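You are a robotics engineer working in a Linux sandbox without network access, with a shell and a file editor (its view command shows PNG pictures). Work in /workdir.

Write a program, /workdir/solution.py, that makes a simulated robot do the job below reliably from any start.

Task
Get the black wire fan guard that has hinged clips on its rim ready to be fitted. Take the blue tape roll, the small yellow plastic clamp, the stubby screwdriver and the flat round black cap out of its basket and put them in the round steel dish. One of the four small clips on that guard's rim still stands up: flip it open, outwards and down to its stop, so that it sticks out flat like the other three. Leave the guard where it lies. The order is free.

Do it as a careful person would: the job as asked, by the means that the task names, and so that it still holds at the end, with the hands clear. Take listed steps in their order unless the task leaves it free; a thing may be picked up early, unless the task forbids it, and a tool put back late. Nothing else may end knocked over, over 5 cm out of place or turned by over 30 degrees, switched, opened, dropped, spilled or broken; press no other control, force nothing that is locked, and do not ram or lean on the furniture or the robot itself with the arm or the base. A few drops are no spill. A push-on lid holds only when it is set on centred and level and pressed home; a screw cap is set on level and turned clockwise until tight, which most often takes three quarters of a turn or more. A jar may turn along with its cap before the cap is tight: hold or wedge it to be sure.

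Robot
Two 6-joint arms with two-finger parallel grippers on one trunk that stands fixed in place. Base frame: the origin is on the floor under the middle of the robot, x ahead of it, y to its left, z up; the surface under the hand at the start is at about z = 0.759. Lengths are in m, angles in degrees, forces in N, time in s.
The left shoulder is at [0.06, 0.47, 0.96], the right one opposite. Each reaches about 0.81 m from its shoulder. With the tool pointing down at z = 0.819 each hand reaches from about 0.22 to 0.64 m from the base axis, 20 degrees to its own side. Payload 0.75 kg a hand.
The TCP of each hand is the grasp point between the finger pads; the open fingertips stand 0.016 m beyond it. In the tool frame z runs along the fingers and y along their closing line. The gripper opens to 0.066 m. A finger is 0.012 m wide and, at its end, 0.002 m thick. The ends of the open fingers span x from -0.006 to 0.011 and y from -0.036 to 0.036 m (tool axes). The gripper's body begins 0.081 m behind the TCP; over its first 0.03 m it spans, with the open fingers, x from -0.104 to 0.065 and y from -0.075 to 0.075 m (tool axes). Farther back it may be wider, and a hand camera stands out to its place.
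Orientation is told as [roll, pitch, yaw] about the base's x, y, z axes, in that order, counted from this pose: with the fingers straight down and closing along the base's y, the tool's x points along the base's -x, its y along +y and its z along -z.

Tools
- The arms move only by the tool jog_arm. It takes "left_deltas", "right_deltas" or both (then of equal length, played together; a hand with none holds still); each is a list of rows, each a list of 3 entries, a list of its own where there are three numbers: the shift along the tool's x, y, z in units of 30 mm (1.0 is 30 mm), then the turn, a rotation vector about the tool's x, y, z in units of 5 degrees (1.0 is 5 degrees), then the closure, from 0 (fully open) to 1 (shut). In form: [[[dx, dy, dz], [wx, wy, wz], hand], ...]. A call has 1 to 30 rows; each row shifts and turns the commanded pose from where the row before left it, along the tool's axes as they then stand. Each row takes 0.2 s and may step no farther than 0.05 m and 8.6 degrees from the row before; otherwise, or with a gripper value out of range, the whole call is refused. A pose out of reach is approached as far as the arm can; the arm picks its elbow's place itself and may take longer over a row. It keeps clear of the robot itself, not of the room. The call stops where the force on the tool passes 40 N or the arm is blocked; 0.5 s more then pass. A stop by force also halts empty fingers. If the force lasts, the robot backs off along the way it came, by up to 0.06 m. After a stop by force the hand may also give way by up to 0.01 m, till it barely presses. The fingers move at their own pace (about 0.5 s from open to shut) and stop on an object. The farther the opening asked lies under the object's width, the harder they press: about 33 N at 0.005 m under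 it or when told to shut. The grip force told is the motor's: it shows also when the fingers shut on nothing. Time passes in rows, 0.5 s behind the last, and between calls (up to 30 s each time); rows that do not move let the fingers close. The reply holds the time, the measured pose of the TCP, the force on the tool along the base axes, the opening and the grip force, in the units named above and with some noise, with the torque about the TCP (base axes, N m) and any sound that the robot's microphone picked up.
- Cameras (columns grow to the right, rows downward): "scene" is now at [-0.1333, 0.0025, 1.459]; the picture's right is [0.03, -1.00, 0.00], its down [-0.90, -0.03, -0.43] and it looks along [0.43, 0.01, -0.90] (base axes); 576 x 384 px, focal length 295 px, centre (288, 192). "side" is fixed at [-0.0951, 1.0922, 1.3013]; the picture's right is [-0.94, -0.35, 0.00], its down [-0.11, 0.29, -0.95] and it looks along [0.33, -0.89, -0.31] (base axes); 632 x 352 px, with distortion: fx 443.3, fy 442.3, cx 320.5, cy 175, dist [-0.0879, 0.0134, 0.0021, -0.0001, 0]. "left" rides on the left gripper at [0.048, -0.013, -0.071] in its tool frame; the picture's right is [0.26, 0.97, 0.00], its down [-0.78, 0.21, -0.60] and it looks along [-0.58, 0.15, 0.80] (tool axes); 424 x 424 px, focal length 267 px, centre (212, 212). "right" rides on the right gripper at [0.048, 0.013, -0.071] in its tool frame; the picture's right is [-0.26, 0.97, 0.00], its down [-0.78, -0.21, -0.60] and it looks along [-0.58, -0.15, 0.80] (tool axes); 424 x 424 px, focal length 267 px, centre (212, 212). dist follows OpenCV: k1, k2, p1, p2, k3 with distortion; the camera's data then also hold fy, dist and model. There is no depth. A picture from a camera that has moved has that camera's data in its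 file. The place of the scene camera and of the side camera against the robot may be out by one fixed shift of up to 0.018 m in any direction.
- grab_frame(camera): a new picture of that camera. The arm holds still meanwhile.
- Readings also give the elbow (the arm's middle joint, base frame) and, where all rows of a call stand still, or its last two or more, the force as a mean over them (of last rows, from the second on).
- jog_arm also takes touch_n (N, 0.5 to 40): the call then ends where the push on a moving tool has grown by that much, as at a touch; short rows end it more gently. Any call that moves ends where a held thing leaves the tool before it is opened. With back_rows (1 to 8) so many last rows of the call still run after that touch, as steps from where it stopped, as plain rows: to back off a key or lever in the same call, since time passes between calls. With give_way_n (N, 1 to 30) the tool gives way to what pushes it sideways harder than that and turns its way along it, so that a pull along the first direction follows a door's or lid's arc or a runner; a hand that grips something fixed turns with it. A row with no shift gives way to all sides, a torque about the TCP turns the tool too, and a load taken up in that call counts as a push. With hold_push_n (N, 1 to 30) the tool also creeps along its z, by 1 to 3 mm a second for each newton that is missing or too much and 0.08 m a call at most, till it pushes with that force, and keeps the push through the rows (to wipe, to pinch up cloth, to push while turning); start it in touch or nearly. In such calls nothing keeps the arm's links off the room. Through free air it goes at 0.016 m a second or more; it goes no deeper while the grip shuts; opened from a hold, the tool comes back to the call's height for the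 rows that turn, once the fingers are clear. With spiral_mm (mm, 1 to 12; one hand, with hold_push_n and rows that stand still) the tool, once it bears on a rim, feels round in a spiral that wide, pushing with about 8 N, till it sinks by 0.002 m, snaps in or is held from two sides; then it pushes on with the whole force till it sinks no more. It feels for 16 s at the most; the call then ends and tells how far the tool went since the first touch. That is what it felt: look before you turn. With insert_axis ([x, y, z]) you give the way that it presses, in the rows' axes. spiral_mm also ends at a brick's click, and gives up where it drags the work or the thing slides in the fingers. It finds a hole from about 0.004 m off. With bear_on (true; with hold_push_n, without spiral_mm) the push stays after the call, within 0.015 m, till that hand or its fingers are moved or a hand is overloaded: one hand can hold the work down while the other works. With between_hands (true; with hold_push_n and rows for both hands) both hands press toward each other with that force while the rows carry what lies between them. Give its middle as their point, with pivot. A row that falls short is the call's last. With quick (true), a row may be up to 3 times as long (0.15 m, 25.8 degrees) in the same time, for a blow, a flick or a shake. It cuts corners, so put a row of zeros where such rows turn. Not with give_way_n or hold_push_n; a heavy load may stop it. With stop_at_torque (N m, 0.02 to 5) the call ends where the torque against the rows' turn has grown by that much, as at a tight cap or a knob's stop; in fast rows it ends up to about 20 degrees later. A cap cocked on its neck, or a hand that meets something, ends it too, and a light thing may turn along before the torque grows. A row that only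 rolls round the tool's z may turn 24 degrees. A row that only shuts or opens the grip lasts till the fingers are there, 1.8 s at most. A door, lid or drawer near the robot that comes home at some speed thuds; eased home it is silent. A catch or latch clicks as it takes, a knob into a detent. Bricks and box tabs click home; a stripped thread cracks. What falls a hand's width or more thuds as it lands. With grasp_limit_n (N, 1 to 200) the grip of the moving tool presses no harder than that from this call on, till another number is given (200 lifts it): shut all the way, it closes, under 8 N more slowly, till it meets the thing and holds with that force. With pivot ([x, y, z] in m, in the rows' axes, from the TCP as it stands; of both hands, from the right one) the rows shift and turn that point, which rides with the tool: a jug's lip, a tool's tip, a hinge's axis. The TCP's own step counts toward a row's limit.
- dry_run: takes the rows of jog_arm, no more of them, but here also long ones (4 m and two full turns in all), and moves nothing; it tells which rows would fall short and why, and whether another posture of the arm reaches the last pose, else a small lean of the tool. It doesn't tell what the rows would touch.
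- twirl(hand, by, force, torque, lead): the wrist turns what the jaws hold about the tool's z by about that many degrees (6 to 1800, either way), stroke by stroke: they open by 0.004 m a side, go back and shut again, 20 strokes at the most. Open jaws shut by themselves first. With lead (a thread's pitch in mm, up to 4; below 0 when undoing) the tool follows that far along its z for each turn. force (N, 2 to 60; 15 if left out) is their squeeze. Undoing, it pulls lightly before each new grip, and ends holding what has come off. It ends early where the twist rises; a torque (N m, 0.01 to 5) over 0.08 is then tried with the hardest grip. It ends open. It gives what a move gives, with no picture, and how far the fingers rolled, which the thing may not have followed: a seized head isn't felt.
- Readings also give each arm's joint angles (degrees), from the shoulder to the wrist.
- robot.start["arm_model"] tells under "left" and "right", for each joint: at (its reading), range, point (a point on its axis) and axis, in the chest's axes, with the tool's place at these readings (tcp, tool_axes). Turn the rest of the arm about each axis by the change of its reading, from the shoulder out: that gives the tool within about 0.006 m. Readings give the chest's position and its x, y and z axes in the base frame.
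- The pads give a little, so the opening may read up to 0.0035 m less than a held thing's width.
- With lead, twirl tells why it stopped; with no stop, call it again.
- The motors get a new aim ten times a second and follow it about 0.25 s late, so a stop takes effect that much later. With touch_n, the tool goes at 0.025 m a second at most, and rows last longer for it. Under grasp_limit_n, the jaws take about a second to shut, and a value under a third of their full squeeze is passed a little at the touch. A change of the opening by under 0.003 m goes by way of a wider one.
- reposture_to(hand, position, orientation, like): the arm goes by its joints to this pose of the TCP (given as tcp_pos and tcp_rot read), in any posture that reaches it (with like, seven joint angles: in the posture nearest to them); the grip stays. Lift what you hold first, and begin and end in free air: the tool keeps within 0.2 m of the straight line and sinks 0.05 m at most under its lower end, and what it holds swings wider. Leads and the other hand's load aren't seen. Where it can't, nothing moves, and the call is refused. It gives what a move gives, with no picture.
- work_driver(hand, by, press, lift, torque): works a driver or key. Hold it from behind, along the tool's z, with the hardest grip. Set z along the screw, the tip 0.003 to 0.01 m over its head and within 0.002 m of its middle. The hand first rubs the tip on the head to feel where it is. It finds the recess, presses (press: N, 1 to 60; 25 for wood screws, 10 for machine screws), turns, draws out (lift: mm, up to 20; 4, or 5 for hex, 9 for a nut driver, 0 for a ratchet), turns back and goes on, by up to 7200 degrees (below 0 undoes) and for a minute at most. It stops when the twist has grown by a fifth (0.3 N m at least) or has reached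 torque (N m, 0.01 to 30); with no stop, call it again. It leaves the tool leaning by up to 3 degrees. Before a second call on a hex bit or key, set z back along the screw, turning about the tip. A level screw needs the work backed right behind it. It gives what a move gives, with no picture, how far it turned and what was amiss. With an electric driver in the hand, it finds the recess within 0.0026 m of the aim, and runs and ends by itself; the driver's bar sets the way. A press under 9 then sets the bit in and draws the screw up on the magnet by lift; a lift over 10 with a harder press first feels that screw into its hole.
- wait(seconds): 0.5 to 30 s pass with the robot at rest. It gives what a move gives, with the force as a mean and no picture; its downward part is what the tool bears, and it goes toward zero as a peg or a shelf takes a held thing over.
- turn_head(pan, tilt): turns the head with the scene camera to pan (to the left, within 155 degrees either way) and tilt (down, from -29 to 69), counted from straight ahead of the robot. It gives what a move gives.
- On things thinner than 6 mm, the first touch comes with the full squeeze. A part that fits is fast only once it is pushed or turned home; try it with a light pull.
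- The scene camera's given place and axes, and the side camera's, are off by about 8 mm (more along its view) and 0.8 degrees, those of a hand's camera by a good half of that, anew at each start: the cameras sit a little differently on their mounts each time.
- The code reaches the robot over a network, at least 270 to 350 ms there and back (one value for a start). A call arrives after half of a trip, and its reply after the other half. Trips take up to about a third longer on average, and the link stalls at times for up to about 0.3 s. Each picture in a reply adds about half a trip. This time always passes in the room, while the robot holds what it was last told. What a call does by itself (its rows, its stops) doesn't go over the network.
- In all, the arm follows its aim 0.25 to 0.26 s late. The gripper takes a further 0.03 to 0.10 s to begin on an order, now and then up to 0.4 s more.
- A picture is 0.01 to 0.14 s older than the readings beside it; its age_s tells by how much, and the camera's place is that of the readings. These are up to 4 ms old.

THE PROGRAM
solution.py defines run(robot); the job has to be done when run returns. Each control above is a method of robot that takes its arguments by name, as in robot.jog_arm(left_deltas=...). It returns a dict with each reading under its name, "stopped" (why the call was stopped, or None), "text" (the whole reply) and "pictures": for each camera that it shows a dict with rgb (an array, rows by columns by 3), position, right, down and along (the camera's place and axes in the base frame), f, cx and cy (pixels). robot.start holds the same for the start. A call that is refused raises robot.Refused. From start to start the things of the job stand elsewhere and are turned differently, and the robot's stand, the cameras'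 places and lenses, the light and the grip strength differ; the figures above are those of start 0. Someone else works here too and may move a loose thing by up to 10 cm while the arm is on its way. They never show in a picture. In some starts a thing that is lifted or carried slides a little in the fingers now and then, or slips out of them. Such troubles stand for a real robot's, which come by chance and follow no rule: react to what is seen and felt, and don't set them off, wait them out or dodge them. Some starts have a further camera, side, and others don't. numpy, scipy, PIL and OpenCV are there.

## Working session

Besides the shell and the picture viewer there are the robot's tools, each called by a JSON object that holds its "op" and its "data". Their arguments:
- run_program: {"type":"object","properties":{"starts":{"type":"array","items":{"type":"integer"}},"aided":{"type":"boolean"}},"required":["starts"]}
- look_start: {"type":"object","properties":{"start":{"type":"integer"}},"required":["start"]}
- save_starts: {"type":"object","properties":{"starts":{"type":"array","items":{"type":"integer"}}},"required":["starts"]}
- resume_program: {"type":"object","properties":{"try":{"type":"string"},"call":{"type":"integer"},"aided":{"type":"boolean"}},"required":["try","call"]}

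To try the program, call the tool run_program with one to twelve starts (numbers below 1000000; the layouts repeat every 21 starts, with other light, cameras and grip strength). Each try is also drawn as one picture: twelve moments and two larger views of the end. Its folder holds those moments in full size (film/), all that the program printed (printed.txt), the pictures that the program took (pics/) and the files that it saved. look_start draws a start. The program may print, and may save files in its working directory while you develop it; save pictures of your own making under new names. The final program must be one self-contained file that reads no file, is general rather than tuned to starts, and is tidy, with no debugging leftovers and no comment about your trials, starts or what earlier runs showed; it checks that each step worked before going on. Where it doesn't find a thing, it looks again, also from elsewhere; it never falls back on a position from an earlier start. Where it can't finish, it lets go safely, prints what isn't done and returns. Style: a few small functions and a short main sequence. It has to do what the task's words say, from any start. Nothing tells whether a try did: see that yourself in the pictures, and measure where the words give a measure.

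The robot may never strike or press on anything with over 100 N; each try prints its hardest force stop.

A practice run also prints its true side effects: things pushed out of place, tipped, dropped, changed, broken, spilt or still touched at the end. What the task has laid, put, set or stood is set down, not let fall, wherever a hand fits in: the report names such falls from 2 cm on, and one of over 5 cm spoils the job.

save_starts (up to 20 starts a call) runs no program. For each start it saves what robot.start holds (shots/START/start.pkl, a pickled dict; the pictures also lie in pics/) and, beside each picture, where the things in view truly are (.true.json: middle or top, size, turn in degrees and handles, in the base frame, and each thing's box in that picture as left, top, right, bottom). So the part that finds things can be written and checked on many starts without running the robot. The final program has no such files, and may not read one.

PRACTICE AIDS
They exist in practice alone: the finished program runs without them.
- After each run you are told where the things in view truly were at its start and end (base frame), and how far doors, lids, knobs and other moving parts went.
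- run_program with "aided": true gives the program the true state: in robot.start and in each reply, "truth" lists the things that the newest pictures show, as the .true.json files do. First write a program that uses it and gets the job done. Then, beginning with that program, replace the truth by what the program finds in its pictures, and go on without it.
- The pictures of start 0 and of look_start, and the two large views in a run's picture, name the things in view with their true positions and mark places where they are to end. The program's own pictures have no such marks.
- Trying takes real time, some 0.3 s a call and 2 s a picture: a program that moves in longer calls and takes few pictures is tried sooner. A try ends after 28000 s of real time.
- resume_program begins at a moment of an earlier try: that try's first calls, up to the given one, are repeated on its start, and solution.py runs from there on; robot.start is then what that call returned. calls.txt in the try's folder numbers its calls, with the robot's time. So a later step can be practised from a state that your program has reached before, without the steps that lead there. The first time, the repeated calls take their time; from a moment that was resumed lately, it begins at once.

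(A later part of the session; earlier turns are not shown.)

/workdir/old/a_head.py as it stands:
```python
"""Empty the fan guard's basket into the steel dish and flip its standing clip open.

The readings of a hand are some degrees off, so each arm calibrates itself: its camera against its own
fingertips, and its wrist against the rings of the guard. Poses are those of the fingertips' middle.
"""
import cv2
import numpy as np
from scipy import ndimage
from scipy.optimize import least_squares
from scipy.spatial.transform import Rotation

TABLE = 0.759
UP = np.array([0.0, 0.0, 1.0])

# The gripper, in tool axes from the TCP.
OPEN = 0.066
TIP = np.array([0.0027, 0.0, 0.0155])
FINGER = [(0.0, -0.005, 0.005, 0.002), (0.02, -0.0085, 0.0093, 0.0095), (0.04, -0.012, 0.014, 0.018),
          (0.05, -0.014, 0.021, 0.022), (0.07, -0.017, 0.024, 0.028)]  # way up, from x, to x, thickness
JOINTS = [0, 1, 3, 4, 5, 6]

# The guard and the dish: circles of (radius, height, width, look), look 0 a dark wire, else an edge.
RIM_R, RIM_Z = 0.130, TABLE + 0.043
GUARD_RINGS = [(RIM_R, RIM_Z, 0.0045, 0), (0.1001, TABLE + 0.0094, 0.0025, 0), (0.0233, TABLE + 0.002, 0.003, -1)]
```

```bash
cd /workdir; ls; wc -l src/*; cat src/a_head.py src/b_arm.py
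```

```text
build.sh
old
pics
runs
shots
solution.py
src
start0
tools
  104 src/a_head.py
  138 src/b_arm.py
  178 src/c_view.py
   88 src/d_things.py
   66 src/dev.py
  136 src/e_bench.py
   57 src/exp1.py
   19 src/exp2.py
  274 src/f_job.py
 1060 total
"""Empty the fan guard's basket into the steel dish and flip its standing clip open.

The head camera gives a map of the bench. The readings of a hand are some degrees off, so each arm
calibrates itself: its camera against its own fingertips, and its wrist against the rings of the guard.
A thing that no single arm can take all the way is set down on the bench for the other arm.

A pose is (x, y, z, yaw, lean) of the fingertips' middle; a spot is (x, y, yaw) of a thing.
"""
import cv2
import numpy as np
from scipy import ndimage
from scipy.optimize import least_squares
from scipy.spatial.transform import Rotation

TABLE = 0.759
UP = np.array([0.0, 0.0, 1.0])
RISE = np.array([0.0, 0.0, 1.0, 0.0, 0.0])

# The arm and its gripper, in tool axes.
JOINTS = [0, 1, 3, 4, 5, 6]
LAG = np.radians([[0.2, 1.6, 0.4, -0.1, 0.15, 0.25], [-0.1, -0.55, -0.35, -0.3, -0.2, 0.0]])  # going down, up
REACH, WRIST = 0.575, 0.2155
OPEN = 0.066
TIP = np.array([0.0027, 0.0, 0.0155])
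FINGER = [(0.0, -0.005, 0.005, 0.002), (0.02, -0.0085, 0.0093, 0.0095), (0.04, -0.012, 0.014, 0.018),
          (0.05, -0.014, 0.021, 0.022), (0.07, -0.017, 0.024, 0.028)]  # way up, from x, to x, thickness
CAMERA = np.array([[x, y, -0.078] for x in (0.03, 0.066) for y in (-0.03, 0.0, 0.03)])
BODY = np.array([[x, y, -0.0965] for x in np.linspace(-0.107, 0.062, 5) for y in np.linspace(-0.075, 0.075, 5)
                 if abs(x + 0.0225) > 0.08 or abs(y) > 0.07])
GRIPS = [(flip, lean) for flip in (0.0, np.pi) for lean in (0.0, 0.2, 0.4)]
APPROACH, LET_GO = 0.018, 0.007  # opening beyond a thing's width

# The guard: rings of (radius, height, width, whether a wire or an edge), and (radius, height) profiles.
RIM_R, RIM_Z = 0.130, TABLE + 0.043
RINGS = [(RIM_R, RIM_Z, 0.0045, True), (0.1001, TABLE + 0.0094, 0.0025, True), (0.0233, TABLE + 0.002, 0.003, False)]
BASKET = np.transpose([(0.047, TABLE + 0.004), (0.1, TABLE + 0.009), (0.12, TABLE + 0.018), (RIM_R, RIM_Z)])
CLIP_UP = np.linspace((RIM_R + 0.005, RIM_Z + 0.012), (RIM_R + 0.007, RIM_Z + 0.026), 6)
CLIP_FLAT = np.linspace((RIM_R + 0.012, RIM_Z - 0.005), (RIM_R + 0.026, RIM_Z - 0.007), 6)

DISH_R, DISH_Z, DISH_FLOOR_R = 0.074, TABLE + 0.042, 0.068


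class Trouble(Exception):
    """A step did not work."""


# ---------------------------------------------------------------- geometry

def turn(axis, angle):
    return cv2.Rodrigues(np.asarray(axis, float) * angle)[0]


def turn_between(first, second):
    """The rotation vector, in base axes, that takes the first orientation to the second."""
    return Rotation.from_matrix(second @ first.T).as_rotvec()


def heading(angle):
    return np.stack([np.cos(angle), np.sin(angle)], -1)


def bearing(vector):
    return np.arctan2(vector[..., 1], vector[..., 0])


def wrap(angle):
    return (angle + np.pi) % (2 * np.pi) - np.pi


def apart(first, second):
    return np.hypot(first[..., 0] - second[..., 0], first[..., 1] - second[..., 1])


def at(place, *more):
    """The place's x and y followed by further coordinates."""
    return np.stack(np.broadcast_arrays(place[..., 0], place[..., 1], *more), -1)


def angles(count):
    return np.arange(count) * 2 * np.pi / count


def grid(half, cell):
    line = np.arange(-round(half / cell), round(half / cell) + 1) * cell
    return np.stack(np.meshgrid(line, line, indexing="ij"), -1)


def attitude(yaw, lean):
    """Tool axes with the fingers down, leaning toward the yaw; they close level and across it."""
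    ahead, cos, sin = at(heading(yaw), 0.0), np.cos(lean)[..., None], np.sin(lean)[..., None]
    return np.stack([-cos * ahead - sin * UP, np.cross(UP, ahead), sin * ahead - cos * UP], -1)


def carried(poses, points):
    """Where points of the tool are at these poses."""
    return poses[..., None, :3] + points @ attitude(poses[..., 3], poses[..., 4]).swapaxes(-1, -2)


def finger_shape(side, gap):
    """Corners of a finger's cross sections."""
    return np.array([[[x, side * (gap / 2 + y), -up] for x in (back, front) for y in (0, thick)]
                     for up, back, front, thick in FINGER])


# ---------------------------------------------------------------- arms

class Arm:
    """An arm that is steered by its joints' angles, making up for their offsets and their friction."""

    def __init__(self, robot, side):
        model = robot.start["arm_model"][side]
        chest = np.array(robot.start["chest position"])
        self.robot, self.side, sign = robot, side, 1 if side == "left" else -1
        self.zero = np.radians(model["at"])[JOINTS]
        self.range = np.radians(model["range"])[JOINTS]
        self.points = np.array(model["point"])[JOINTS] + chest
        self.axes = np.array([model["axis"][j] / np.linalg.norm(model["axis"][j]) for j in JOINTS])
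        self.tool = Rotation.from_matrix(np.transpose(model["tool_axes"])).as_matrix()
        self.tip = np.array(model["tcp"]) + chest + self.tool @ TIP
        self.shoulder = self.points[1]
        self.home = at(self.shoulder + [0.22, 0.05 * sign, 0], TABLE + 0.22, 0.0, 0.0)
        self.lens = np.array([0.0481, -0.0125 * sign, -0.0712]) - TIP
        self.lens_axes = Rotation.from_matrix(np.transpose([[0.256 * sign, 0.9667, 0.0],
                                                            [-0.7757, 0.2054 * sign, -0.5968],
                                                            [-0.5769, 0.1527 * sign, 0.8024]])).as_matrix()
        self.error = np.zeros(5)  # offsets of two wrist joints, and the shift into the map
        self.calibrated = False
        self.way = np.zeros(6, int)  # 1 where the joint last went up
        self.opening = OPEN
        self.read(robot.start)
        self.command = self.joints

    def forward(self, joints, error=np.zeros(5)):
        """Place, axes and Jacobian of the fingertips at these readings."""
        axes, shift, lines = np.eye(3), error[2:], []
        for axis, point, angle in zip(self.axes, self.points, joints - self.zero + np.r_[0, 0, 0, error[:2], 0]):
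            lines.append((axes @ axis, axes @ point + shift))
            joint = turn(axis, angle)
            shift, axes = shift + axes @ (point - joint @ point), axes @ joint
        tip = axes @ self.tip + shift
        spins, points = np.array(lines).transpose(1, 0, 2)
        return tip, axes @ self.tool, np.vstack([np.cross(spins, tip - points).T, spins.T])

    def inverse(self, place, axes, joints, error=np.zeros(5)):
        """The joint angles for a place and axes of the fingertips, and how far they miss."""
        for _ in range(60):
            tip, tool, jacobian = self.forward(joints, error)
            miss = np.r_[place - tip, turn_between(tool, axes)]
            if np.abs(miss).max() < 2e-5:
                break
            step = np.linalg.solve(jacobian.T @ jacobian + 1e-4 * np.eye(6), jacobian.T @ miss)
            joints = np.clip(joints + np.clip(step, -0.3, 0.3), *self.range.T)
        return joints, np.abs(miss).max()

    def read(self, reply):
        axes = Rotation.from_euler("xyz", reply[self.side + "_tcp_rot"], degrees=True).as_matrix() * [-1, 1, -1]
        rough = np.radians(reply[self.side + "_joint angles"])[JOINTS]
        self.joints = self.inverse(reply[self.side + "_tcp_pos"] + axes @ TIP, axes, rough)[0]
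        self.gap = reply[self.side + "_finger_gap"]

    def unwound(self, pose):
        """The pose with its yaw within half a turn of the arm's own direction."""
        ahead = bearing(pose[:3] - self.shoulder)
        return np.r_[pose[:3], ahead + wrap(pose[3] - ahead), pose[4]]

    def pose(self):
        tip, axes, _ = self.forward(self.joints, self.error)
        return self.unwound(np.r_[tip, bearing(-axes[:, 0]), np.arcsin(-axes[2, 0])])

    def strain(self, poses):
        """A cost that rises steeply toward the ends of the reach and of the wrist's roll."""
        raised = at(poses, np.maximum(poses[..., 2], RIM_Z + 0.035), poses[..., 3], poses[..., 4])
        wrist = carried(raised, np.array([[0.0, 0.0, -WRIST]]))[..., 0, :] - self.shoulder - self.error[2:]
        roll = np.abs(wrap(poses[..., 3] - bearing(wrist)))
        return (np.exp((np.linalg.norm(wrist, axis=-1) - REACH) / 0.005) + np.exp((roll - 2.3) / 0.1)
                + 0.15 * roll + 8 * poses[..., 4] ** 2)

    def play(self, commands, rest):
        """Run through these commanded joint angles, then stand still for some rows."""
        closure = float(np.clip(1 - self.opening / OPEN, 0, 1))
        poses = [self.forward(joints)[:2] for joints in [self.command] + commands]
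        rows = []
        for (place, axes), (goal, goal_axes) in zip(poses, poses[1:]):
            shift = axes.T @ (goal - goal_axes @ TIP - place + axes @ TIP)
            spin = np.degrees(axes.T @ turn_between(axes, goal_axes))
            parts = int(max(np.linalg.norm(shift) / 0.049, np.linalg.norm(spin) / 8.5)) + 1
            for part in range(parts):
                step = Rotation.from_rotvec(-spin * part / parts, degrees=True).apply(shift / parts)
                rows.append([(step / 0.03).tolist(), (spin / parts / 5).tolist(), closure])
        rows += [[[0, 0, 0], [0, 0, 0], closure]] * rest
        for first in range(0, len(rows), 30):
            reply = self.robot.jog_arm(**{self.side + "_deltas": rows[first:first + 30]})
            self.read(reply)
            if reply["stopped"]:
                self.command = self.joints - LAG.mean(0)
                raise Trouble(f"the {self.side} arm stopped: {reply['stopped']}")
        self.command = commands[-1] if commands else self.command

    def move(self, path, step=0.03, free=True):
        """Go along straight lines through the poses; what a free move misses is made up for in the next."""
        joints, way, commands, pose = self.joints, self.way, [], self.pose()
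        for goal in map(self.unwound, path):
            count = int(max(np.linalg.norm((goal - pose)[:3]) / step, np.linalg.norm((goal - pose)[3:]) / 0.125)) + 1
            for pose in np.linspace(pose, goal, count + 1)[1:]:
                after, miss = self.inverse(pose[:3], attitude(*pose[3:]), joints, self.error)
                if miss > 0.002:
                    raise Trouble(f"a pose is out of the {self.side} arm's reach")
                way = np.where(np.abs(after - joints) > 3e-4, after > joints, way).astype(int)
                joints = after
                commands.append(joints - LAG[way, range(6)])
        self.way = way
        self.play(commands, 1)
        if free:
            self.command = self.command + 0.8 * (self.joints - joints)

    def lower(self, pose, beyond):
        """Go down in steps till something is touched, at most so far beyond the pose; tells the height left."""
        self.move([pose + 0.036 * RISE], step=0.012)
        for height in (0.022, 0.01, 0.0, -0.006, -0.012):
            if height >= -beyond:
                self.move([pose + height * RISE], step=0.006, free=False)
                left = self.pose()[2] - pose[2]
                if left - height > 0.0035:
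                    self.move([pose + left * RISE], free=False)
                    break
        return left

    def lift(self, z):
        pose = self.pose()
        self.move([pose + max(z - pose[2], 0) * RISE], step=0.015)

    def grip(self, opening):
        self.opening = min(opening, OPEN)
        self.play([], 2)

    def holds(self):
        return self.opening == 0 and self.gap > 0.003

    def look(self):
        return View(self.robot.grab_frame(camera=self.side)["pictures"][self.side], self)
```

```bash
cd /workdir; cat src/c_view.py src/d_things.py
```

```text
# ---------------------------------------------------------------- pictures

class View:
    """A picture and its camera's pose; that of a hand's camera follows the arm's calibration."""

    def __init__(self, picture, arm=None):
        self.rgb = self.whole = picture["rgb"].astype(np.float32)
        paleness = self.rgb.min(2)
        self.white = self.rgb[paleness >= np.percentile(paleness, 85)].mean(0)
        self.focal, self.middle = picture["f"], np.array([picture["cx"], picture["cy"]]) - 0.5
        self.place = np.array(picture["position"])
        self.axes = np.transpose([picture["right"], picture["down"], picture["along"]])
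        if arm:
            self.arm, self.joints, self.gap = arm, arm.joints, arm.gap
            self.hide_fingers()

    def aim(self, error):
        self.tip, self.tool, _ = self.arm.forward(self.joints, error)
        self.place, self.axes = self.tip + self.tool @ self.arm.lens, self.tool @ self.arm.lens_axes

    def hide_fingers(self):
        self.aim(self.arm.error)
        mask = np.zeros(self.whole.shape[:2], np.uint8)
        for side in (1, -1):
            sections = self.project(self.tip + finger_shape(side, self.gap) @ self.tool.T).round().astype(np.int32)
            for pair in zip(sections, sections[1:]):
                cv2.fillConvexPoly(mask, cv2.convexHull(np.vstack(pair)), 1)
        self.rgb = np.where(cv2.dilate(mask, np.ones((7, 7), np.uint8))[..., None], np.nan, self.whole)

    def project(self, points):
        local = (points - self.place) @ self.axes
        return self.middle + self.focal * local[..., :2] / np.maximum(local[..., 2:], 0.005)

    def sample(self, pixels):
        """The colours at these pixels as shares of white, not a number where nothing is seen."""
        flat = pixels.reshape(len(pixels), -1, 2).astype(np.float32)
        colours = cv2.remap(self.rgb, flat, None, cv2.INTER_LINEAR, borderValue=(np.nan,) * 3)
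        return colours.reshape(pixels.shape[:-1] + (3,)) / self.white

    def plan(self, centre, z, half, cell):
        """The level plane at this height as seen from above: the cells' places and colours."""
        places = centre[:2] + grid(half, cell)
        return places, self.sample(self.project(at(places, z)))


def shade(colours):
    return np.log(colours.mean(-1) + 0.05)


def ramp(value, low, high):
    return np.clip((value - low) / (high - low), 0, 1)


def correlate(feature, pattern):
    return cv2.filter2D(np.nan_to_num(feature).astype(np.float32), -1, pattern.astype(np.float32),
                        borderType=cv2.BORDER_CONSTANT)


def peak(places, score, allowed):
    """The best allowed place and its score."""
    score = np.where(allowed, score, -1)
    return places[np.unravel_index(score.argmax(), score.shape)], float(score.max())


def band(offsets, radius, width):
    return np.exp(-((np.linalg.norm(offsets, axis=-1) - radius) / width) ** 2)


def calibrate_lens(arm, views):
    """Find where the camera sits from the outline of the open fingertips."""
    image = np.sqrt(cv2.GaussianBlur(np.mean([view.whole for view in views], (0, 3)), (0, 0), 1.0))
    outline = np.array([[0.0093, 0.0423, -0.02], [0.0048, 0.0345, 0], [0.0048, 0.033, 0],
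                        [-0.0048, 0.033, 0], [-0.0085, 0.033, -0.02]])
    share = np.linspace(0.1, 0.9, 8)[:, None, None]
    for half, cell in ((0.015, 0.0012), (0.0016, 0.0004), (0.0004, 0.0002)):
        line = grid(half, cell)[:, 0, 0]
        trials = arm.lens + np.stack(np.meshgrid(line, line, line), -1).reshape(-1, 3)
        contrast = 0
        for side in (1, -1):
            local = (outline[:, None] * [1, side, 1] - trials) @ arm.lens_axes
            pixels = views[0].middle + views[0].focal * local[..., :2] / local[..., 2:]
            for first in (0, 2, 3):
                edge = pixels[first + 1] - pixels[first]
                outward = edge[:, ::-1] * [-side, side] / np.linalg.norm(edge, axis=1, keepdims=True)
                for way in (1, -1):
                    spots = pixels[first] + share * edge + 1.5 * way * outward
                    contrast += way * ndimage.map_coordinates(image, spots.T[::-1], order=1).sum(1)
        arm.lens = trials[np.argmax(contrast)]
    for view in views:
        view.hide_fingers()


def trace_ring(view, centre, ring, reach):
    """Look across a circle for its image: its points, the pixels where they are seen, and the normals there."""
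    radius, z, width, is_wire = ring
    count = int(40 + 900 * radius)
    points = at(centre + radius * heading(angles(count)), z)
    pixels = view.project(points)
    along = np.roll(pixels, -1, 0) - np.roll(pixels, 1, 0)
    along /= np.linalg.norm(along, axis=1, keepdims=True) + 1e-9
    normal = along[:, ::-1] * [-1, 1]
    scale = view.focal / np.maximum((points - view.place) @ view.axes[:, 2], 0.03)
    offsets = np.arange(-int(6 * reach / width) - 8, int(6 * reach / width) + 9) * width / 6
    sideways = np.linspace(-0.002, 0.002, 7)[:, None] * along[:, None, None]
    spots = offsets[:, None, None] * normal[:, None, None] + sideways
    profile = view.sample(pixels[:, None, None] + scale[:, None, None, None] * spots).mean(2)
    profile = shade(profile) if is_wire else 3 * np.sqrt(profile.mean(-1))

    def mean(*steps):
        return np.mean([np.roll(profile, -step, 1) for step in steps], 0)[:, 7:-7]

    if is_wire:
        response = np.minimum(mean(-7, -6, -5), mean(5, 6, 7)) - mean(-2, -1, 0, 1, 2)
    else:
        response = mean(-1, -2, -3) - mean(1, 2, 3)
    offsets, best = offsets[7:-7], np.nan_to_num(response).argmax(1)
    height = response[np.arange(count), best]
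    near = np.abs(np.arange(len(offsets)) - best[:, None]) <= 4
    weights = np.where(near, np.maximum(response - 0.6 * height[:, None], 0), 0)
    found = (height > 0.1) & np.isfinite(weights).all(1) & (best > 0) & (best < len(offsets) - 1)
    offset = (weights[found] * offsets).sum(1) / weights[found].sum(1)
    return points[found], pixels[found] + (offset * scale[found])[:, None] * normal[found], normal[found]


def fit_rings(views, centre, before, doubt):
    """The arm's error that lays the guard's rings on their images, and how many points agree."""
    def misses(trial):
        parts = []
        for view, (points, pixels, normals) in zip(views, traces):
            view.aim(trial)
            parts.append(((view.project(points) - pixels) * normals).sum(1) / max(0.6, 200 * reach))
        miss = np.concatenate(parts)
        return np.r_[(trial - before) / doubt, np.sign(miss) * np.sqrt(np.log1p(miss ** 2))]

    error = before
    for reach, rings in ((0.012, RINGS[:1]), (0.006, RINGS[:1]), (0.006, RINGS), (0.003, RINGS), (0.002, RINGS)):
        traces = []
        for view in views:
            view.aim(error)
            traces.append([np.concatenate(part) for part in zip(*(trace_ring(view, centre, ring, reach) for ring in rings))])
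        error = least_squares(misses, error, x_scale=[0.005, 0.005, 0.001, 0.001, 0.001], max_nfev=20).x
    return error, int((np.abs(misses(error)[len(error):]) < 1).sum())


def spot_guard(view, near, half):
    """The guard's rim is a thin dark circle."""
    places, colours = view.plan(near, RIM_Z, half + 0.15, 0.002)
    level = shade(colours)
    wire = cv2.morphologyEx(np.nan_to_num(level, nan=-3.0), cv2.MORPH_BLACKHAT, np.ones((7, 7), np.uint8))
    rim, outer, inner = (band(grid(0.15, 0.002), RIM_R + more, 0.003) for more in (0, 0.012, -0.012))
    score = correlate(np.minimum(wire, 1.2) * np.isfinite(level), (rim - (outer + inner) / 2) / rim.sum())
    return peak(places, score, apart(places, near) < half)


def spot_dish(view, near, half, cell):
    """The dish's rim and floor are circles of edges that face its centre; the score is per length in sight."""
    offsets, score = grid(0.085, cell), 0
    for radius, z, weight in ((DISH_R, DISH_Z, 0.6), (DISH_FLOOR_R, TABLE, 0.4)):
        places, colours = view.plan(near, z, half + 0.085, cell)
        down, across = np.gradient(cv2.GaussianBlur(shade(colours), (5, 5), 0.8))
        edges = np.nan_to_num(down + 1j * across) ** 2
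        edges /= np.abs(edges) + 0.03 ** 2
        ring = band(offsets, radius, 0.001 + cell)
        spokes = ring * np.exp(2j * bearing(offsets))
        seen = np.maximum(correlate(np.isfinite(down + across), ring), 0.3 * ring.sum())
        score += weight * (correlate(edges.real, spokes.real) + correlate(edges.imag, spokes.imag)) / seen
    return peak(places, score, apart(places, near) < half)


def clip_marks(view, centre, profile):
    """For each degree round the guard, how much darker a clip's outline is than the same beside it."""
    points = at(centre + profile[:, :1] * heading(angles(360))[:, None], profile[:, 1])
    level = view.sample(view.project(points)).mean(-1)
    beside = np.minimum(np.roll(level, 7, 0), np.roll(level, -7, 0))
    marks = ((beside - level) / (beside + level + 0.05)).mean(1)
    return (np.roll(marks, 1) + marks + np.roll(marks, -1)) / 3


# ---------------------------------------------------------------- the things

def drum(radius, *heights):
    return np.vstack([at(radius * heading(angles(24)), z) for z in heights])


def barrel(*sections):
    """Points on the screwdriver, which lies along x, from sections of (x, radius)."""
    return np.vstack([np.roll(drum(radius, x), 1, 1) for x, radius in sections]) + 0.0165 * UP


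def colour_maps(colours, cell):
    """How blue, yellow and dark each cell is; thin wires don't count as dark."""
    red, green, blue = np.moveaxis(np.nan_to_num(colours, nan=0.45), -1, 0)
    warm, bright = np.minimum(red, green), np.max([red, green, blue], 0)
    solid = ndimage.grey_closing(bright, 2 * round(0.0016 / cell) + 1)
    return {"blue": ramp((blue - red) / (blue + red + 0.15), 0.1, 0.24),
            "yellow": ramp((warm - blue) / (warm + blue + 0.15), 0.15, 0.35), "dark": ramp(solid, 0.55, 0.33)}


class Thing:
    """A thing to move: how wide it is where it is held, and how far beside its middle that is; its slot in the
    dish; its outline as discs of (x, radius, height of the underside); and its convex parts by colour."""

    def __init__(self, name, height, width, beside, slot, discs, parts):
        self.name, self.height, self.width, self.beside, self.slot, self.parts = name, height, width, beside, slot, parts
        self.along, self.radii, self.under = np.transpose(discs)
        self.is_round, self.is_thin = len(discs) == 1, height < 0.01
        self.spot, self.failures = None, 0

    def discs(self, spots):
        return spots[..., None, :2] + self.along[:, None] * heading(spots[..., 2:])

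    def turns(self, spots):
        """The spots with all the yaws that come to the same."""
        return at(spots[..., None, :], spots[..., 2:] + angles(24 if self.is_round else 1))

    def patterns(self, eye, yaw, cell):
        """The look on the plane of its top from an eye at this offset, as weights for each colour."""
        size = round((np.max(np.abs(self.along) + self.radii) + 0.025) / cell)
        labels = np.zeros((2 * size + 1,) * 2, np.uint8)
        parts = [(label, points @ turn(UP, yaw).T - self.height * UP) for label, (_, points) in enumerate(self.parts)]
        for label, points in sorted(parts, key=lambda part: part[1].mean(0) @ eye):
            flat = eye[:2] + (points - eye)[:, :2] * eye[2] / (eye - points)[:, 2:]
            corners = (16 * (flat[:, ::-1] / cell + size)).round().astype(np.int32)
            cv2.fillConvexPoly(labels, cv2.convexHull(corners), label + 1, shift=4)
        colours = np.array([""] + [colour for colour, _ in self.parts])[labels]
        near = (ndimage.distance_transform_edt(labels == 0) * cell < 0.006) & (colours != "any")
        own = {colour: colours == colour for colour, _ in self.parts if colour not in ("any", "pale")}
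        return {colour: (cells / max(cells.sum(), 1) - (near & ~cells) / (near & ~cells).sum()) / len(own)
                for colour, cells in own.items()}

    def match(self, view, near, half, yaws, cell, bench):
        z = bench.floor(near) + self.height
        places, colours = view.plan(near, z, half + np.max(np.abs(self.along) + self.radii) + 0.015, cell)
        maps, allowed = colour_maps(colours, cell), (apart(places, near) < half) & (bench.open_space(places) > 0)
        trials = []
        for yaw in near[2] + (np.zeros(1) if self.is_round else yaws):
            patterns = self.patterns(view.place - at(near, z), yaw, cell)
            place, score = peak(places, sum(correlate(maps[key], patterns[key]) for key in patterns), allowed)
            trials.append((at(place, yaw), score - 0.005 * abs(wrap(yaw - near[2]))))
        return max(trials, key=lambda trial: trial[1])

    def seek(self, view, near, half, bench):
        """Its spot in a view, within half of a spot near by, or None."""
        spot, score = self.match(view, near, half, angles(24), 0.002, bench)
        if score > 0.3:
            spot, score = self.match(view, spot, 0.01, np.linspace(-0.2, 0.2, 9), 0.0008, bench)
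        self.score = score
        return spot if score > 0.5 else None


def make_things():
    """The things in the order in which they go into the dish."""
    box = np.array([[x, y, z] for x in (-0.0135, 0.0135) for y in (-0.007, 0.007) for z in (0, 0.005)])
    return [Thing("black cap", 0.008, 0.049, 0.0, (0.035, 0.012, 0.0), [(0, 0.025, 0)],
                  [("dark", drum(0.025, 0, 0.008)), ("any", drum(0.013, 0.008))]),
            Thing("yellow clamp", 0.007, 0.014, 0.0, (0.01, 0.046, 1.3), [(-0.007, 0.009, 0), (0.007, 0.009, 0)],
                  [("yellow", box)]),
            Thing("stubby screwdriver", 0.033, 0.035, 0.0, (-0.031, 0.018, 0.0),
                  [(-0.007, 0.018, 0), (0.006, 0.017, 0), (0.024, 0.013, 0), (0.045, 0.004, 0.013), (0.067, 0.004, 0.013)],
                  [("blue", barrel((-0.024, 0.005), (-0.019, 0.0145), (-0.012, 0.0175))),
                   ("dark", barrel((-0.012, 0.0175), (0.008, 0.017), (0.023, 0.012))),
                   ("blue", barrel((0.023, 0.012), (0.033, 0.0135))), ("any", barrel((0.033, 0.003), (0.071, 0.003)))]),
            Thing("tape roll", 0.019, 0.014, 0.0237, (-0.007, -0.031, 0.0), [(0, 0.031, 0)],
                  [("blue", drum(0.031, 0, 0.019)), ("pale", drum(0.019, 0.019))])]
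```

```bash
cd /workdir; cat src/e_bench.py src/f_job.py
```

```text
# ---------------------------------------------------------------- the map, and plans on it

class Bench:
    """Where the guard, the dish and the things are, and where the bench is bare or cluttered."""

    def __init__(self):
        self.things = make_things()
        self.guard = self.dish = self.corner = self.to_edge = self.to_clutter = None

    def chart(self, view):
        """Make the map from the head camera's view; tells whether it shows the guard and the dish."""
        ahead = np.array([0.35, 0.0])
        guard = spot_guard(view, ahead, 0.5)[0]
        eye, trials = view.place, []
        for share in np.linspace(0.95, 1.05, 11):  # the rim's size tells the camera's distance
            view.place = at(guard, RIM_Z) + share * (eye - at(guard, RIM_Z))
            trials.append((*spot_guard(view, guard, 0.02), view.place))
        guard, guard_score, view.place = max(trials, key=lambda trial: trial[1])
        dish, dish_score = spot_dish(view, ahead, 0.6, 0.002)
        self.scores = guard_score, dish_score
        if guard_score < 0.15 or dish_score < 0.33 or apart(guard, dish) < RIM_R + DISH_R:
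            return False
        places, colours = view.plan(guard, TABLE, 0.8, 0.005)
        bare = (colours.min(-1) > 0.7) & (np.ptp(colours, axis=-1) < 0.15)
        at_rims = places + (RIM_Z - TABLE) / (view.place[2] - TABLE) * (view.place[:2] - places)
        under, behind = ((apart(where, guard) < RIM_R + 0.006) | (apart(where, dish) < DISH_R + 0.006)
                         for where in (places, at_rims))
        nearest = ndimage.distance_transform_edt(behind & ~under, return_indices=True)[1]
        labels = ndimage.label(ndimage.binary_closing((bare | under)[tuple(nearest)]))[0]
        bare = labels == labels[len(labels) // 2, len(labels) // 2]
        labels = ndimage.label(ndimage.binary_opening(~bare & np.logical_or.accumulate(bare), iterations=2))[0]
        clutter = (labels > 0) & (np.bincount(labels.ravel())[labels] > 400)
        self.guard, self.dish, self.corner = guard, dish, places[0, 0]
        self.to_edge = ndimage.distance_transform_edt(bare, 0.005)
        self.to_clutter = ndimage.distance_transform_edt(~clutter, 0.005) - ndimage.distance_transform_edt(clutter, 0.005)
        return True

    def look_up(self, distances, places):
        cells = ((places[..., :2] - self.corner) / 0.005).round().astype(int).clip(0, len(distances) - 1)
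        return distances[cells[..., 0], cells[..., 1]]

    def open_space(self, places):
        return self.look_up(self.to_clutter, places)

    def in_dish(self, places):
        return apart(places, self.dish) < DISH_FLOOR_R

    def floor(self, places):
        return np.interp(apart(places, self.guard), *BASKET, right=TABLE) + 0.002 * self.in_dish(places)

    def move_dish(self, dish):
        for thing in self.stored():
            thing.spot = thing.spot + at(dish - self.dish, 0.0)
        self.dish = dish

    def stored(self):
        return [thing for thing in self.things if thing.spot is not None and self.in_dish(thing.spot)]

    def tightness(self, points, radii, places, skip):
        """A cost for coming down at these places with discs that end close to the guard, the dish or a thing."""
        height, gaps = points[..., 2] - TABLE, np.inf
        for centre, inner, flare, outer, top in ((self.guard, 0.105, 0.5, RIM_R + 0.034, RIM_Z + 0.003),
                                                 (self.dish, DISH_FLOOR_R, 0.12, DISH_R + 0.01, DISH_Z)):
            radius, inside = apart(points, centre), apart(places, centre)[..., None] < inner + 0.01
            gap = np.where(inside, inner + flare * height - radius, radius - outer)
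            gaps = np.minimum(gaps, np.maximum(gap - radii, 2 * (points[..., 2] - top)))
        for thing in self.things:
            if thing is not skip and thing.spot is not None:
                above = points[..., 2] - self.floor(thing.spot) - thing.height
                for centre, radius in zip(thing.discs(thing.spot), thing.radii):
                    gaps = np.minimum(gaps, np.maximum(apart(points, centre) - radius - radii, 2 * above))
        return shortfall(gaps.min(-1), 0.002, 0.0015)

    def crowding(self, poses):
        """A cost for bringing the gripper's body over clutter, which may be tall."""
        return shortfall(self.open_space(carried(poses, BODY)).min(-1), 0.022, 0.005)

    def hold(self, thing, spots, flip, lean):
        """The poses in which the hand holds a thing at these spots."""
        place = spots[..., :2] + thing.beside * heading(spots[..., 2] + np.pi / 2)
        return at(place, self.floor(place) + (0.005 * np.sin(lean) if thing.is_thin else 0.008), spots[..., 2] + flip, lean)

    def efforts(self, thing, spots, arms):
        """For each arm and grip, what it costs to hold a thing at these spots."""
        hands = [np.vstack([finger_shape(side, thing.width + play)[:3].reshape(-1, 3) for side in (1, -1)] + [CAMERA])
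                 for play in (LET_GO, APPROACH)]
        hand, costs = np.where(self.in_dish(spots)[..., None, None], *hands), {}
        for grip in GRIPS:
            poses = self.hold(thing, spots, *grip)
            cost = self.tightness(carried(poses, hand), 0, spots, thing) + self.crowding(poses)
            costs.update({(arm, grip): cost + arm.strain(poses) for arm in arms})
        return costs

    def slot(self, thing, arms):
        """Its slot, with the packing turned and mirrored to suit the hands and what the dish already holds."""
        turns, mirrors, cost, slots = np.tile(angles(24), 2), np.repeat([1, -1], 24), 0, {}
        for other in self.things:
            x, y, yaw = other.slot
            slots[other] = at(self.dish + x * heading(turns) + y * heading(turns + mirrors * np.pi / 2), turns + mirrors * yaw)
            if other in self.stored():
                cost += 600 * (apart(other.discs(slots[other]).mean(-2), other.discs(other.spot).mean(-2)))
            else:
                cost += np.min(list(self.efforts(other, other.turns(slots[other]), arms).values()), (0, 2))
        return slots[thing][cost.argmin()]

    def free_spots(self, thing, slot):
        """Spots in the dish and spots on the way there, by place and yaw, and what each costs."""
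        middle = (self.guard + self.dish) / 2
        inside, outside = slot[:2] + grid(0.024, 0.003).reshape(-1, 2), middle + grid(0.2, 0.0125).reshape(-1, 2)
        spots = at(np.vstack([inside[self.in_dish(inside)], outside[~self.in_dish(outside)]])[:, None], slot[2] + angles(24))
        discs, in_dish = at(thing.discs(spots), self.floor(spots)[..., None] + thing.under), self.in_dish(spots)
        astray = apart(thing.discs(spots).mean(-2), thing.discs(slot).mean(-2))
        to_edge = (self.look_up(self.to_edge, discs) - thing.radii).min(-1)
        by_way = 5 + 5 * apart(spots, middle) + 3 * (self.floor(spots) > TABLE) + shortfall(to_edge, 0.02, 0.004)
        cost = self.tightness(discs, thing.radii + 0.006 * ~in_dish[..., None], spots, thing)
        cost += np.where(in_dish, (astray / 0.004) ** 2, by_way)
        keep = cost.min(1) < np.where(in_dish[:, 0], cost[in_dish].min(), 0) + 20
        return spots[keep], cost[keep]

    def plan(self, thing, arms):
        """The first leg of the cheapest way to the dish: the arm, its grip, and the spots to take from and put at."""
        spots, cost = self.free_spots(thing, self.slot(thing, arms))
        starts, in_dish = thing.turns(thing.spot), self.in_dish(spots)
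        takes, puts = self.efforts(thing, starts, arms), self.efforts(thing, spots, arms)
        onward = np.min([put + (cost + put)[in_dish].min() for put in puts.values()], 0)
        cost += np.where(in_dish, 0, onward.min(1, keepdims=True) if thing.is_round else onward)
        key = min(puts, key=lambda key: takes[key].min() + (cost + puts[key]).min())
        self.debug = takes[key].min(), (cost + puts[key]).min(), puts[key].ravel()[(cost + puts[key]).argmin()]
        return *key, starts[takes[key].argmin()], spots.reshape(-1, 3)[(cost + puts[key]).argmin()]


def shortfall(value, wanted, scale):
    """A cost that is about 3 at the wanted value and grows evenly below it."""
    return 4 * np.logaddexp(0, (wanted - value) / scale)


# ---------------------------------------------------------------- the job

def raised(pose, z):
    return np.r_[pose[:2], z, pose[3:]]


def clip_arc(guard, angle, yaw, lean, swings):
    """Poses that lead the fingertips round a clip's hinge; the swings count outward from straight up."""
    swings = np.radians(swings)
    place = guard + (RIM_R + 0.02 * np.sin(swings))[:, None] * heading(angle)
    return at(place, RIM_Z + 0.02 * np.cos(swings) + 0.004 * np.sin(lean), yaw, lean)


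def best_mark(marks, near, within):
    """The angle of the strongest mark within so many degrees of an angle, and its strength."""
    degrees = round(np.degrees(near)) + np.arange(-within, within + 1)
    marks = np.nan_to_num(marks[degrees % 360])
    return np.radians(degrees[marks.argmax()]), marks.max()


class Job:
    def __init__(self, robot):
        self.robot, self.bench = robot, Bench()
        self.arms = [Arm(robot, side) for side in ("left", "right")]
        self.clip_is_open, self.clip_failures = False, 0
        self.taken_at = self.last_place = None

    @property
    def level(self):
        """A height at which the fingertips and what they hold pass over everything in the way."""
        return RIM_Z + (0.024 if self.clip_is_open else 0.05)

    def travel(self, arm, goal):
        """Go to a pose, on a way that bends back from clutter but keeps a load over the bench."""
        start, goal, detours = arm.pose(), arm.unwound(goal), np.arange(6)
        vias = (start + goal) / 2 - np.outer(detours, [0.03, 0, 0, 0, 0])
        paths = np.concatenate([np.linspace(start, vias, 8), np.linspace(vias, goal, 8)])
        cost = arm.strain(paths) + self.bench.crowding(paths)
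        cost += arm.holds() * shortfall(self.bench.look_up(self.bench.to_edge, paths), 0.03, 0.01)
        arm.move([vias[np.argmin(cost.mean(0) + 0.15 * detours)], goal])

    def park(self, arm):
        if apart(arm.pose(), arm.home) > 0.04:
            if self.bench.guard is None:
                arm.move([arm.home])
            else:
                self.travel(arm, arm.home)

    def use(self, arm):
        """Get the other arm out of the way and have this one calibrated."""
        for other in self.arms:
            if other is not arm:
                self.park(other)
        if not arm.calibrated:
            self.calibrate(arm)
        return arm

    def nearest(self, place):
        return self.use(min(self.arms, key=lambda arm: apart(arm.shoulder, place)))

    def overlook(self, arm, target, z, swing=0.0):
        """Look at a place from this height, from as close as the arm gets."""
        yaw, backs = bearing(target[:2] - arm.shoulder[:2]) + swing, 0.3 * (z - RIM_Z) + np.arange(40) * 0.01
        poses = at(target[:2] - backs[:, None] * heading(yaw), z, yaw, 0.0)
        self.travel(arm, poses[np.argmin(arm.strain(poses) + self.bench.crowding(poses) + 20 * backs)])
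        return arm.look()

    def calibrate(self, arm):
        guard = self.bench.guard
        far = apart(arm.shoulder, guard) > REACH
        views = [self.overlook(arm, guard, z - 0.04 * far, swing / (1 + far)) for z, swing in ((0.96, -0.5), (0.94, 0.5))]
        calibrate_lens(arm, views)
        seen = max((spot_guard(view, guard, 0.08) for view in views), key=lambda found: found[1])[0]
        error = arm.error + np.r_[0, 0, guard - seen, 0]
        for doubt in (0.03, 0.03):
            error, agree = fit_rings(views, guard, error, [doubt, doubt, 0.05, 0.05, 0.005])
        if agree < 80:
            raise Trouble(f"the {arm.side} hand's camera does not make out the guard")
        arm.error, arm.calibrated, arm.guard_views = error, True, views

    def survey(self):
        """Find the guard, the dish and every thing anew."""
        bench, stored, dish = self.bench, self.bench.stored(), self.bench.dish
        for arm in self.arms:
            self.park(arm)
            arm.calibrated = False
        for pan, tilt in ((0, 58), (25, 58), (-25, 58), (0, 45)):
            self.robot.turn_head(pan=pan, tilt=tilt)
            if bench.chart(View(self.robot.grab_frame(camera="scene")["pictures"]["scene"])):
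                break
        else:
            raise Trouble("the guard and the dish are not in sight")
        for thing in bench.things:
            thing.spot = thing.spot + at(bench.dish - dish, 0.0) if thing in stored else None
        self.inspect_dish()
        self.search()

    def inspect_dish(self):
        """Look into the dish and note where it is and what lies in it."""
        bench = self.bench
        view = self.overlook(self.nearest(bench.dish), bench.dish, 0.9)
        dish, score = spot_dish(view, bench.dish, 0.04, 0.001)
        if score < 0.2:
            raise Trouble("the dish is not where it was")
        bench.move_dish(dish)
        for thing in bench.things:
            if thing.spot is None or bench.in_dish(thing.spot):
                spot = thing.seek(view, at(dish, 0.0), DISH_FLOOR_R, bench)
                thing.spot = thing.spot if spot is None else spot

    def views_around(self):
        """Views of the basket, then of where a thing was last handled, then of the bench farther out."""
        bench = self.bench
        for view in self.nearest(bench.guard).guard_views:
            yield view, bench.guard
        last = (bench.guard + bench.dish) / 2 if self.last_place is None else self.last_place[:2]
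        for target in (last, bench.guard, bench.dish, *(last + [0, side] for side in (0.15, -0.15, 0.35, -0.35))):
            for swing in (0.6, -0.6):
                yield self.overlook(self.nearest(target), target, 0.93, swing), target

    def search(self):
        for view, target in self.views_around():
            for thing in self.bench.things:
                if thing.spot is None:
                    thing.spot = thing.seek(view, at(target, 0.0), 0.16, self.bench)
            if all(thing.spot is not None for thing in self.bench.things):
                return

    def view_clip(self, arm, angle, yaw, lean):
        """A close view of a clip from along the rim, with the arm's calibration tuned to it."""
        guard = self.bench.guard
        self.travel(arm, at(guard + RIM_R * heading(angle) - (0.015 + 0.05 * lean) * heading(yaw), RIM_Z + 0.055, yaw, lean))
        view = arm.look()
        error, agree = fit_rings([view], guard, arm.error, [0.005, 0.005, 0.01, 0.01, 0.001])
        if agree < 30:
            raise Trouble("the guard's rim is not where it was")
        arm.error = error
        return view

    def open_clip(self):
        """Push the standing clip outward and down with the shut fingers."""
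        guard, swings = self.bench.guard, [-45, -20, 5, 30, 55, 80, 100]
        self.clip_failures += 1
        marks = [clip_marks(view, guard, CLIP_UP) for view in self.nearest(guard).guard_views]
        angle = best_mark(np.nan_to_num(marks).mean(0), 0.0, 180)[0]
        choices = [(arm, angle + np.pi / 2 + flip, lean) for arm in self.arms for flip, lean in GRIPS]
        arm, yaw, lean = min(choices, key=lambda choice: choice[0].strain(clip_arc(guard, angle, *choice[1:], swings)).max())
        view = self.view_clip(self.use(arm), angle, yaw, lean)
        angle, standing = best_mark(clip_marks(view, guard, CLIP_UP), angle, 6)
        if standing > 0.15:
            path = clip_arc(guard, angle, yaw, lean, swings)
            arm.opening = 0.0
            arm.move([raised(path[0], self.level), path[0] + 0.02 * RISE])
            arm.move([path[0] + 0.003 * RISE], step=0.01)
            arm.move(path[1:], step=0.004, free=False)
            arm.lift(self.level)
            arm.opening = OPEN
            view = self.view_clip(arm, angle, yaw, lean)
        standing, flat = (best_mark(clip_marks(view, guard, shape), angle, 3)[1] for shape in (CLIP_UP, CLIP_FLAT))
        if flat < 0.2 or standing > flat / 2:
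            raise Trouble("the clip does not lie flat")
        self.clip_is_open = True

    def locate(self, arm, thing, spot, grip):
        """Take a close look at a thing; tells whether it lies about where it was thought to."""
        pose = self.bench.hold(thing, spot, *grip)
        self.travel(arm, raised(pose - 0.03 * pose[4] * np.r_[2 * heading(pose[3]), 0, 0, 0], self.level + 0.004))
        thing.spot, self.last_place = thing.seek(arm.look(), spot, 0.05, self.bench), spot
        if thing.spot is None:
            raise Trouble(f"the {thing.name} is not where it was")
        return apart(thing.discs(thing.spot), thing.discs(spot)).max() < 0.012

    def take(self, arm, thing, grip):
        self.taken_at = self.bench.hold(thing, thing.spot, *grip)
        arm.opening = min(thing.width + APPROACH, OPEN)
        if arm.lower(self.taken_at, 0.012 * thing.is_thin) > 0.009:
            raise Trouble(f"the fingers do not get down beside the {thing.name}")
        arm.grip(0.0)
        if arm.holds():
            arm.lift(self.level + 0.006 * (not thing.is_thin))
        if not arm.holds():
            raise Trouble(f"the {thing.name} is not in the fingers")

    def put(self, arm, thing, spot, grip):
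        bench = self.bench
        self.travel(arm, raised(bench.hold(thing, spot, *grip), self.level + 0.006 * (not thing.is_thin)))
        if bench.in_dish(spot):
            dish, score = spot_dish(arm.look(), bench.dish, 0.02, 0.001)
            if score < 0.15:
                raise Trouble("the dish is not where it was")
            spot = spot + at(dish - bench.dish, 0.0)
            bench.move_dish(dish)
        left = arm.lower(bench.hold(thing, spot, *grip), 0.012)
        if not arm.holds():
            raise Trouble(f"the {thing.name} has slipped out")
        if left > min(0.012 + 0.008 * thing.failures, 0.03):
            raise Trouble(f"the {thing.name} does not get down")
        self.let_go(arm)
        thing.spot = spot

    def let_go(self, arm):
        arm.grip(arm.gap + LET_GO)
        arm.lift(self.level + 0.004)
        arm.opening = OPEN

    def advance(self, thing):
        """Bring a thing into the dish, or to where the next leg of its way begins."""
        arm, grip, start, goal = self.bench.plan(thing, self.arms)
        try:
            if self.locate(self.use(arm), thing, start, grip):
                self.take(arm, thing, grip)
                self.put(arm, thing, goal, grip)
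        except Trouble:
            thing.failures += 1
            self.last_place = arm.pose()
            raise
        if self.bench.in_dish(thing.spot):
            thing.spot = None
            self.inspect_dish()
            if thing.spot is None:
                thing.failures += 1
                raise Trouble(f"the {thing.name} is not to be seen in the dish")

    def free_hands(self):
        """Put back what a hand still holds, and raise the hands."""
        for arm in self.arms:
            if arm.holds():
                arm.lift(self.level + 0.006)
                self.travel(arm, raised(self.taken_at, self.level + 0.006))
                arm.lower(self.taken_at, 0.012)
            if arm.opening < OPEN or arm.pose()[2] < self.level - 0.01:
                self.let_go(arm)

    def step(self):
        """Do the next piece of work; tells whether there was any."""
        waiting = [thing for thing in self.bench.things
                   if thing.spot is not None and not self.bench.in_dish(thing.spot) and thing.failures < 8]
        if not self.clip_is_open and self.clip_failures < 4:
            self.open_clip()
        elif waiting:
            self.advance(waiting[0])
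        else:
            return False
        return True

    def undone(self):
        left = [f"the {thing.name} is not in the dish" for thing in self.bench.things if thing not in self.bench.stored()]
        return left + ["the clip is not open"] * (not self.clip_is_open)


def attempt(robot, *steps):
    """Run steps till one goes wrong; tells whether none did."""
    try:
        for step in steps:
            step()
    except (Trouble, robot.Refused) as trouble:
        print("Trouble:", trouble)
        return False
    return True


def run(robot):
    job = Job(robot)

    def work():
        for _ in range(30):
            if not job.step():
                return

    for _ in range(14):
        if attempt(robot, job.free_hands, job.survey, work):
            break
    attempt(robot, job.free_hands, lambda: [job.park(arm) for arm in job.arms])
    print("Not done: " + "; ".join(job.undone()) if job.undone() else "Done.")
```

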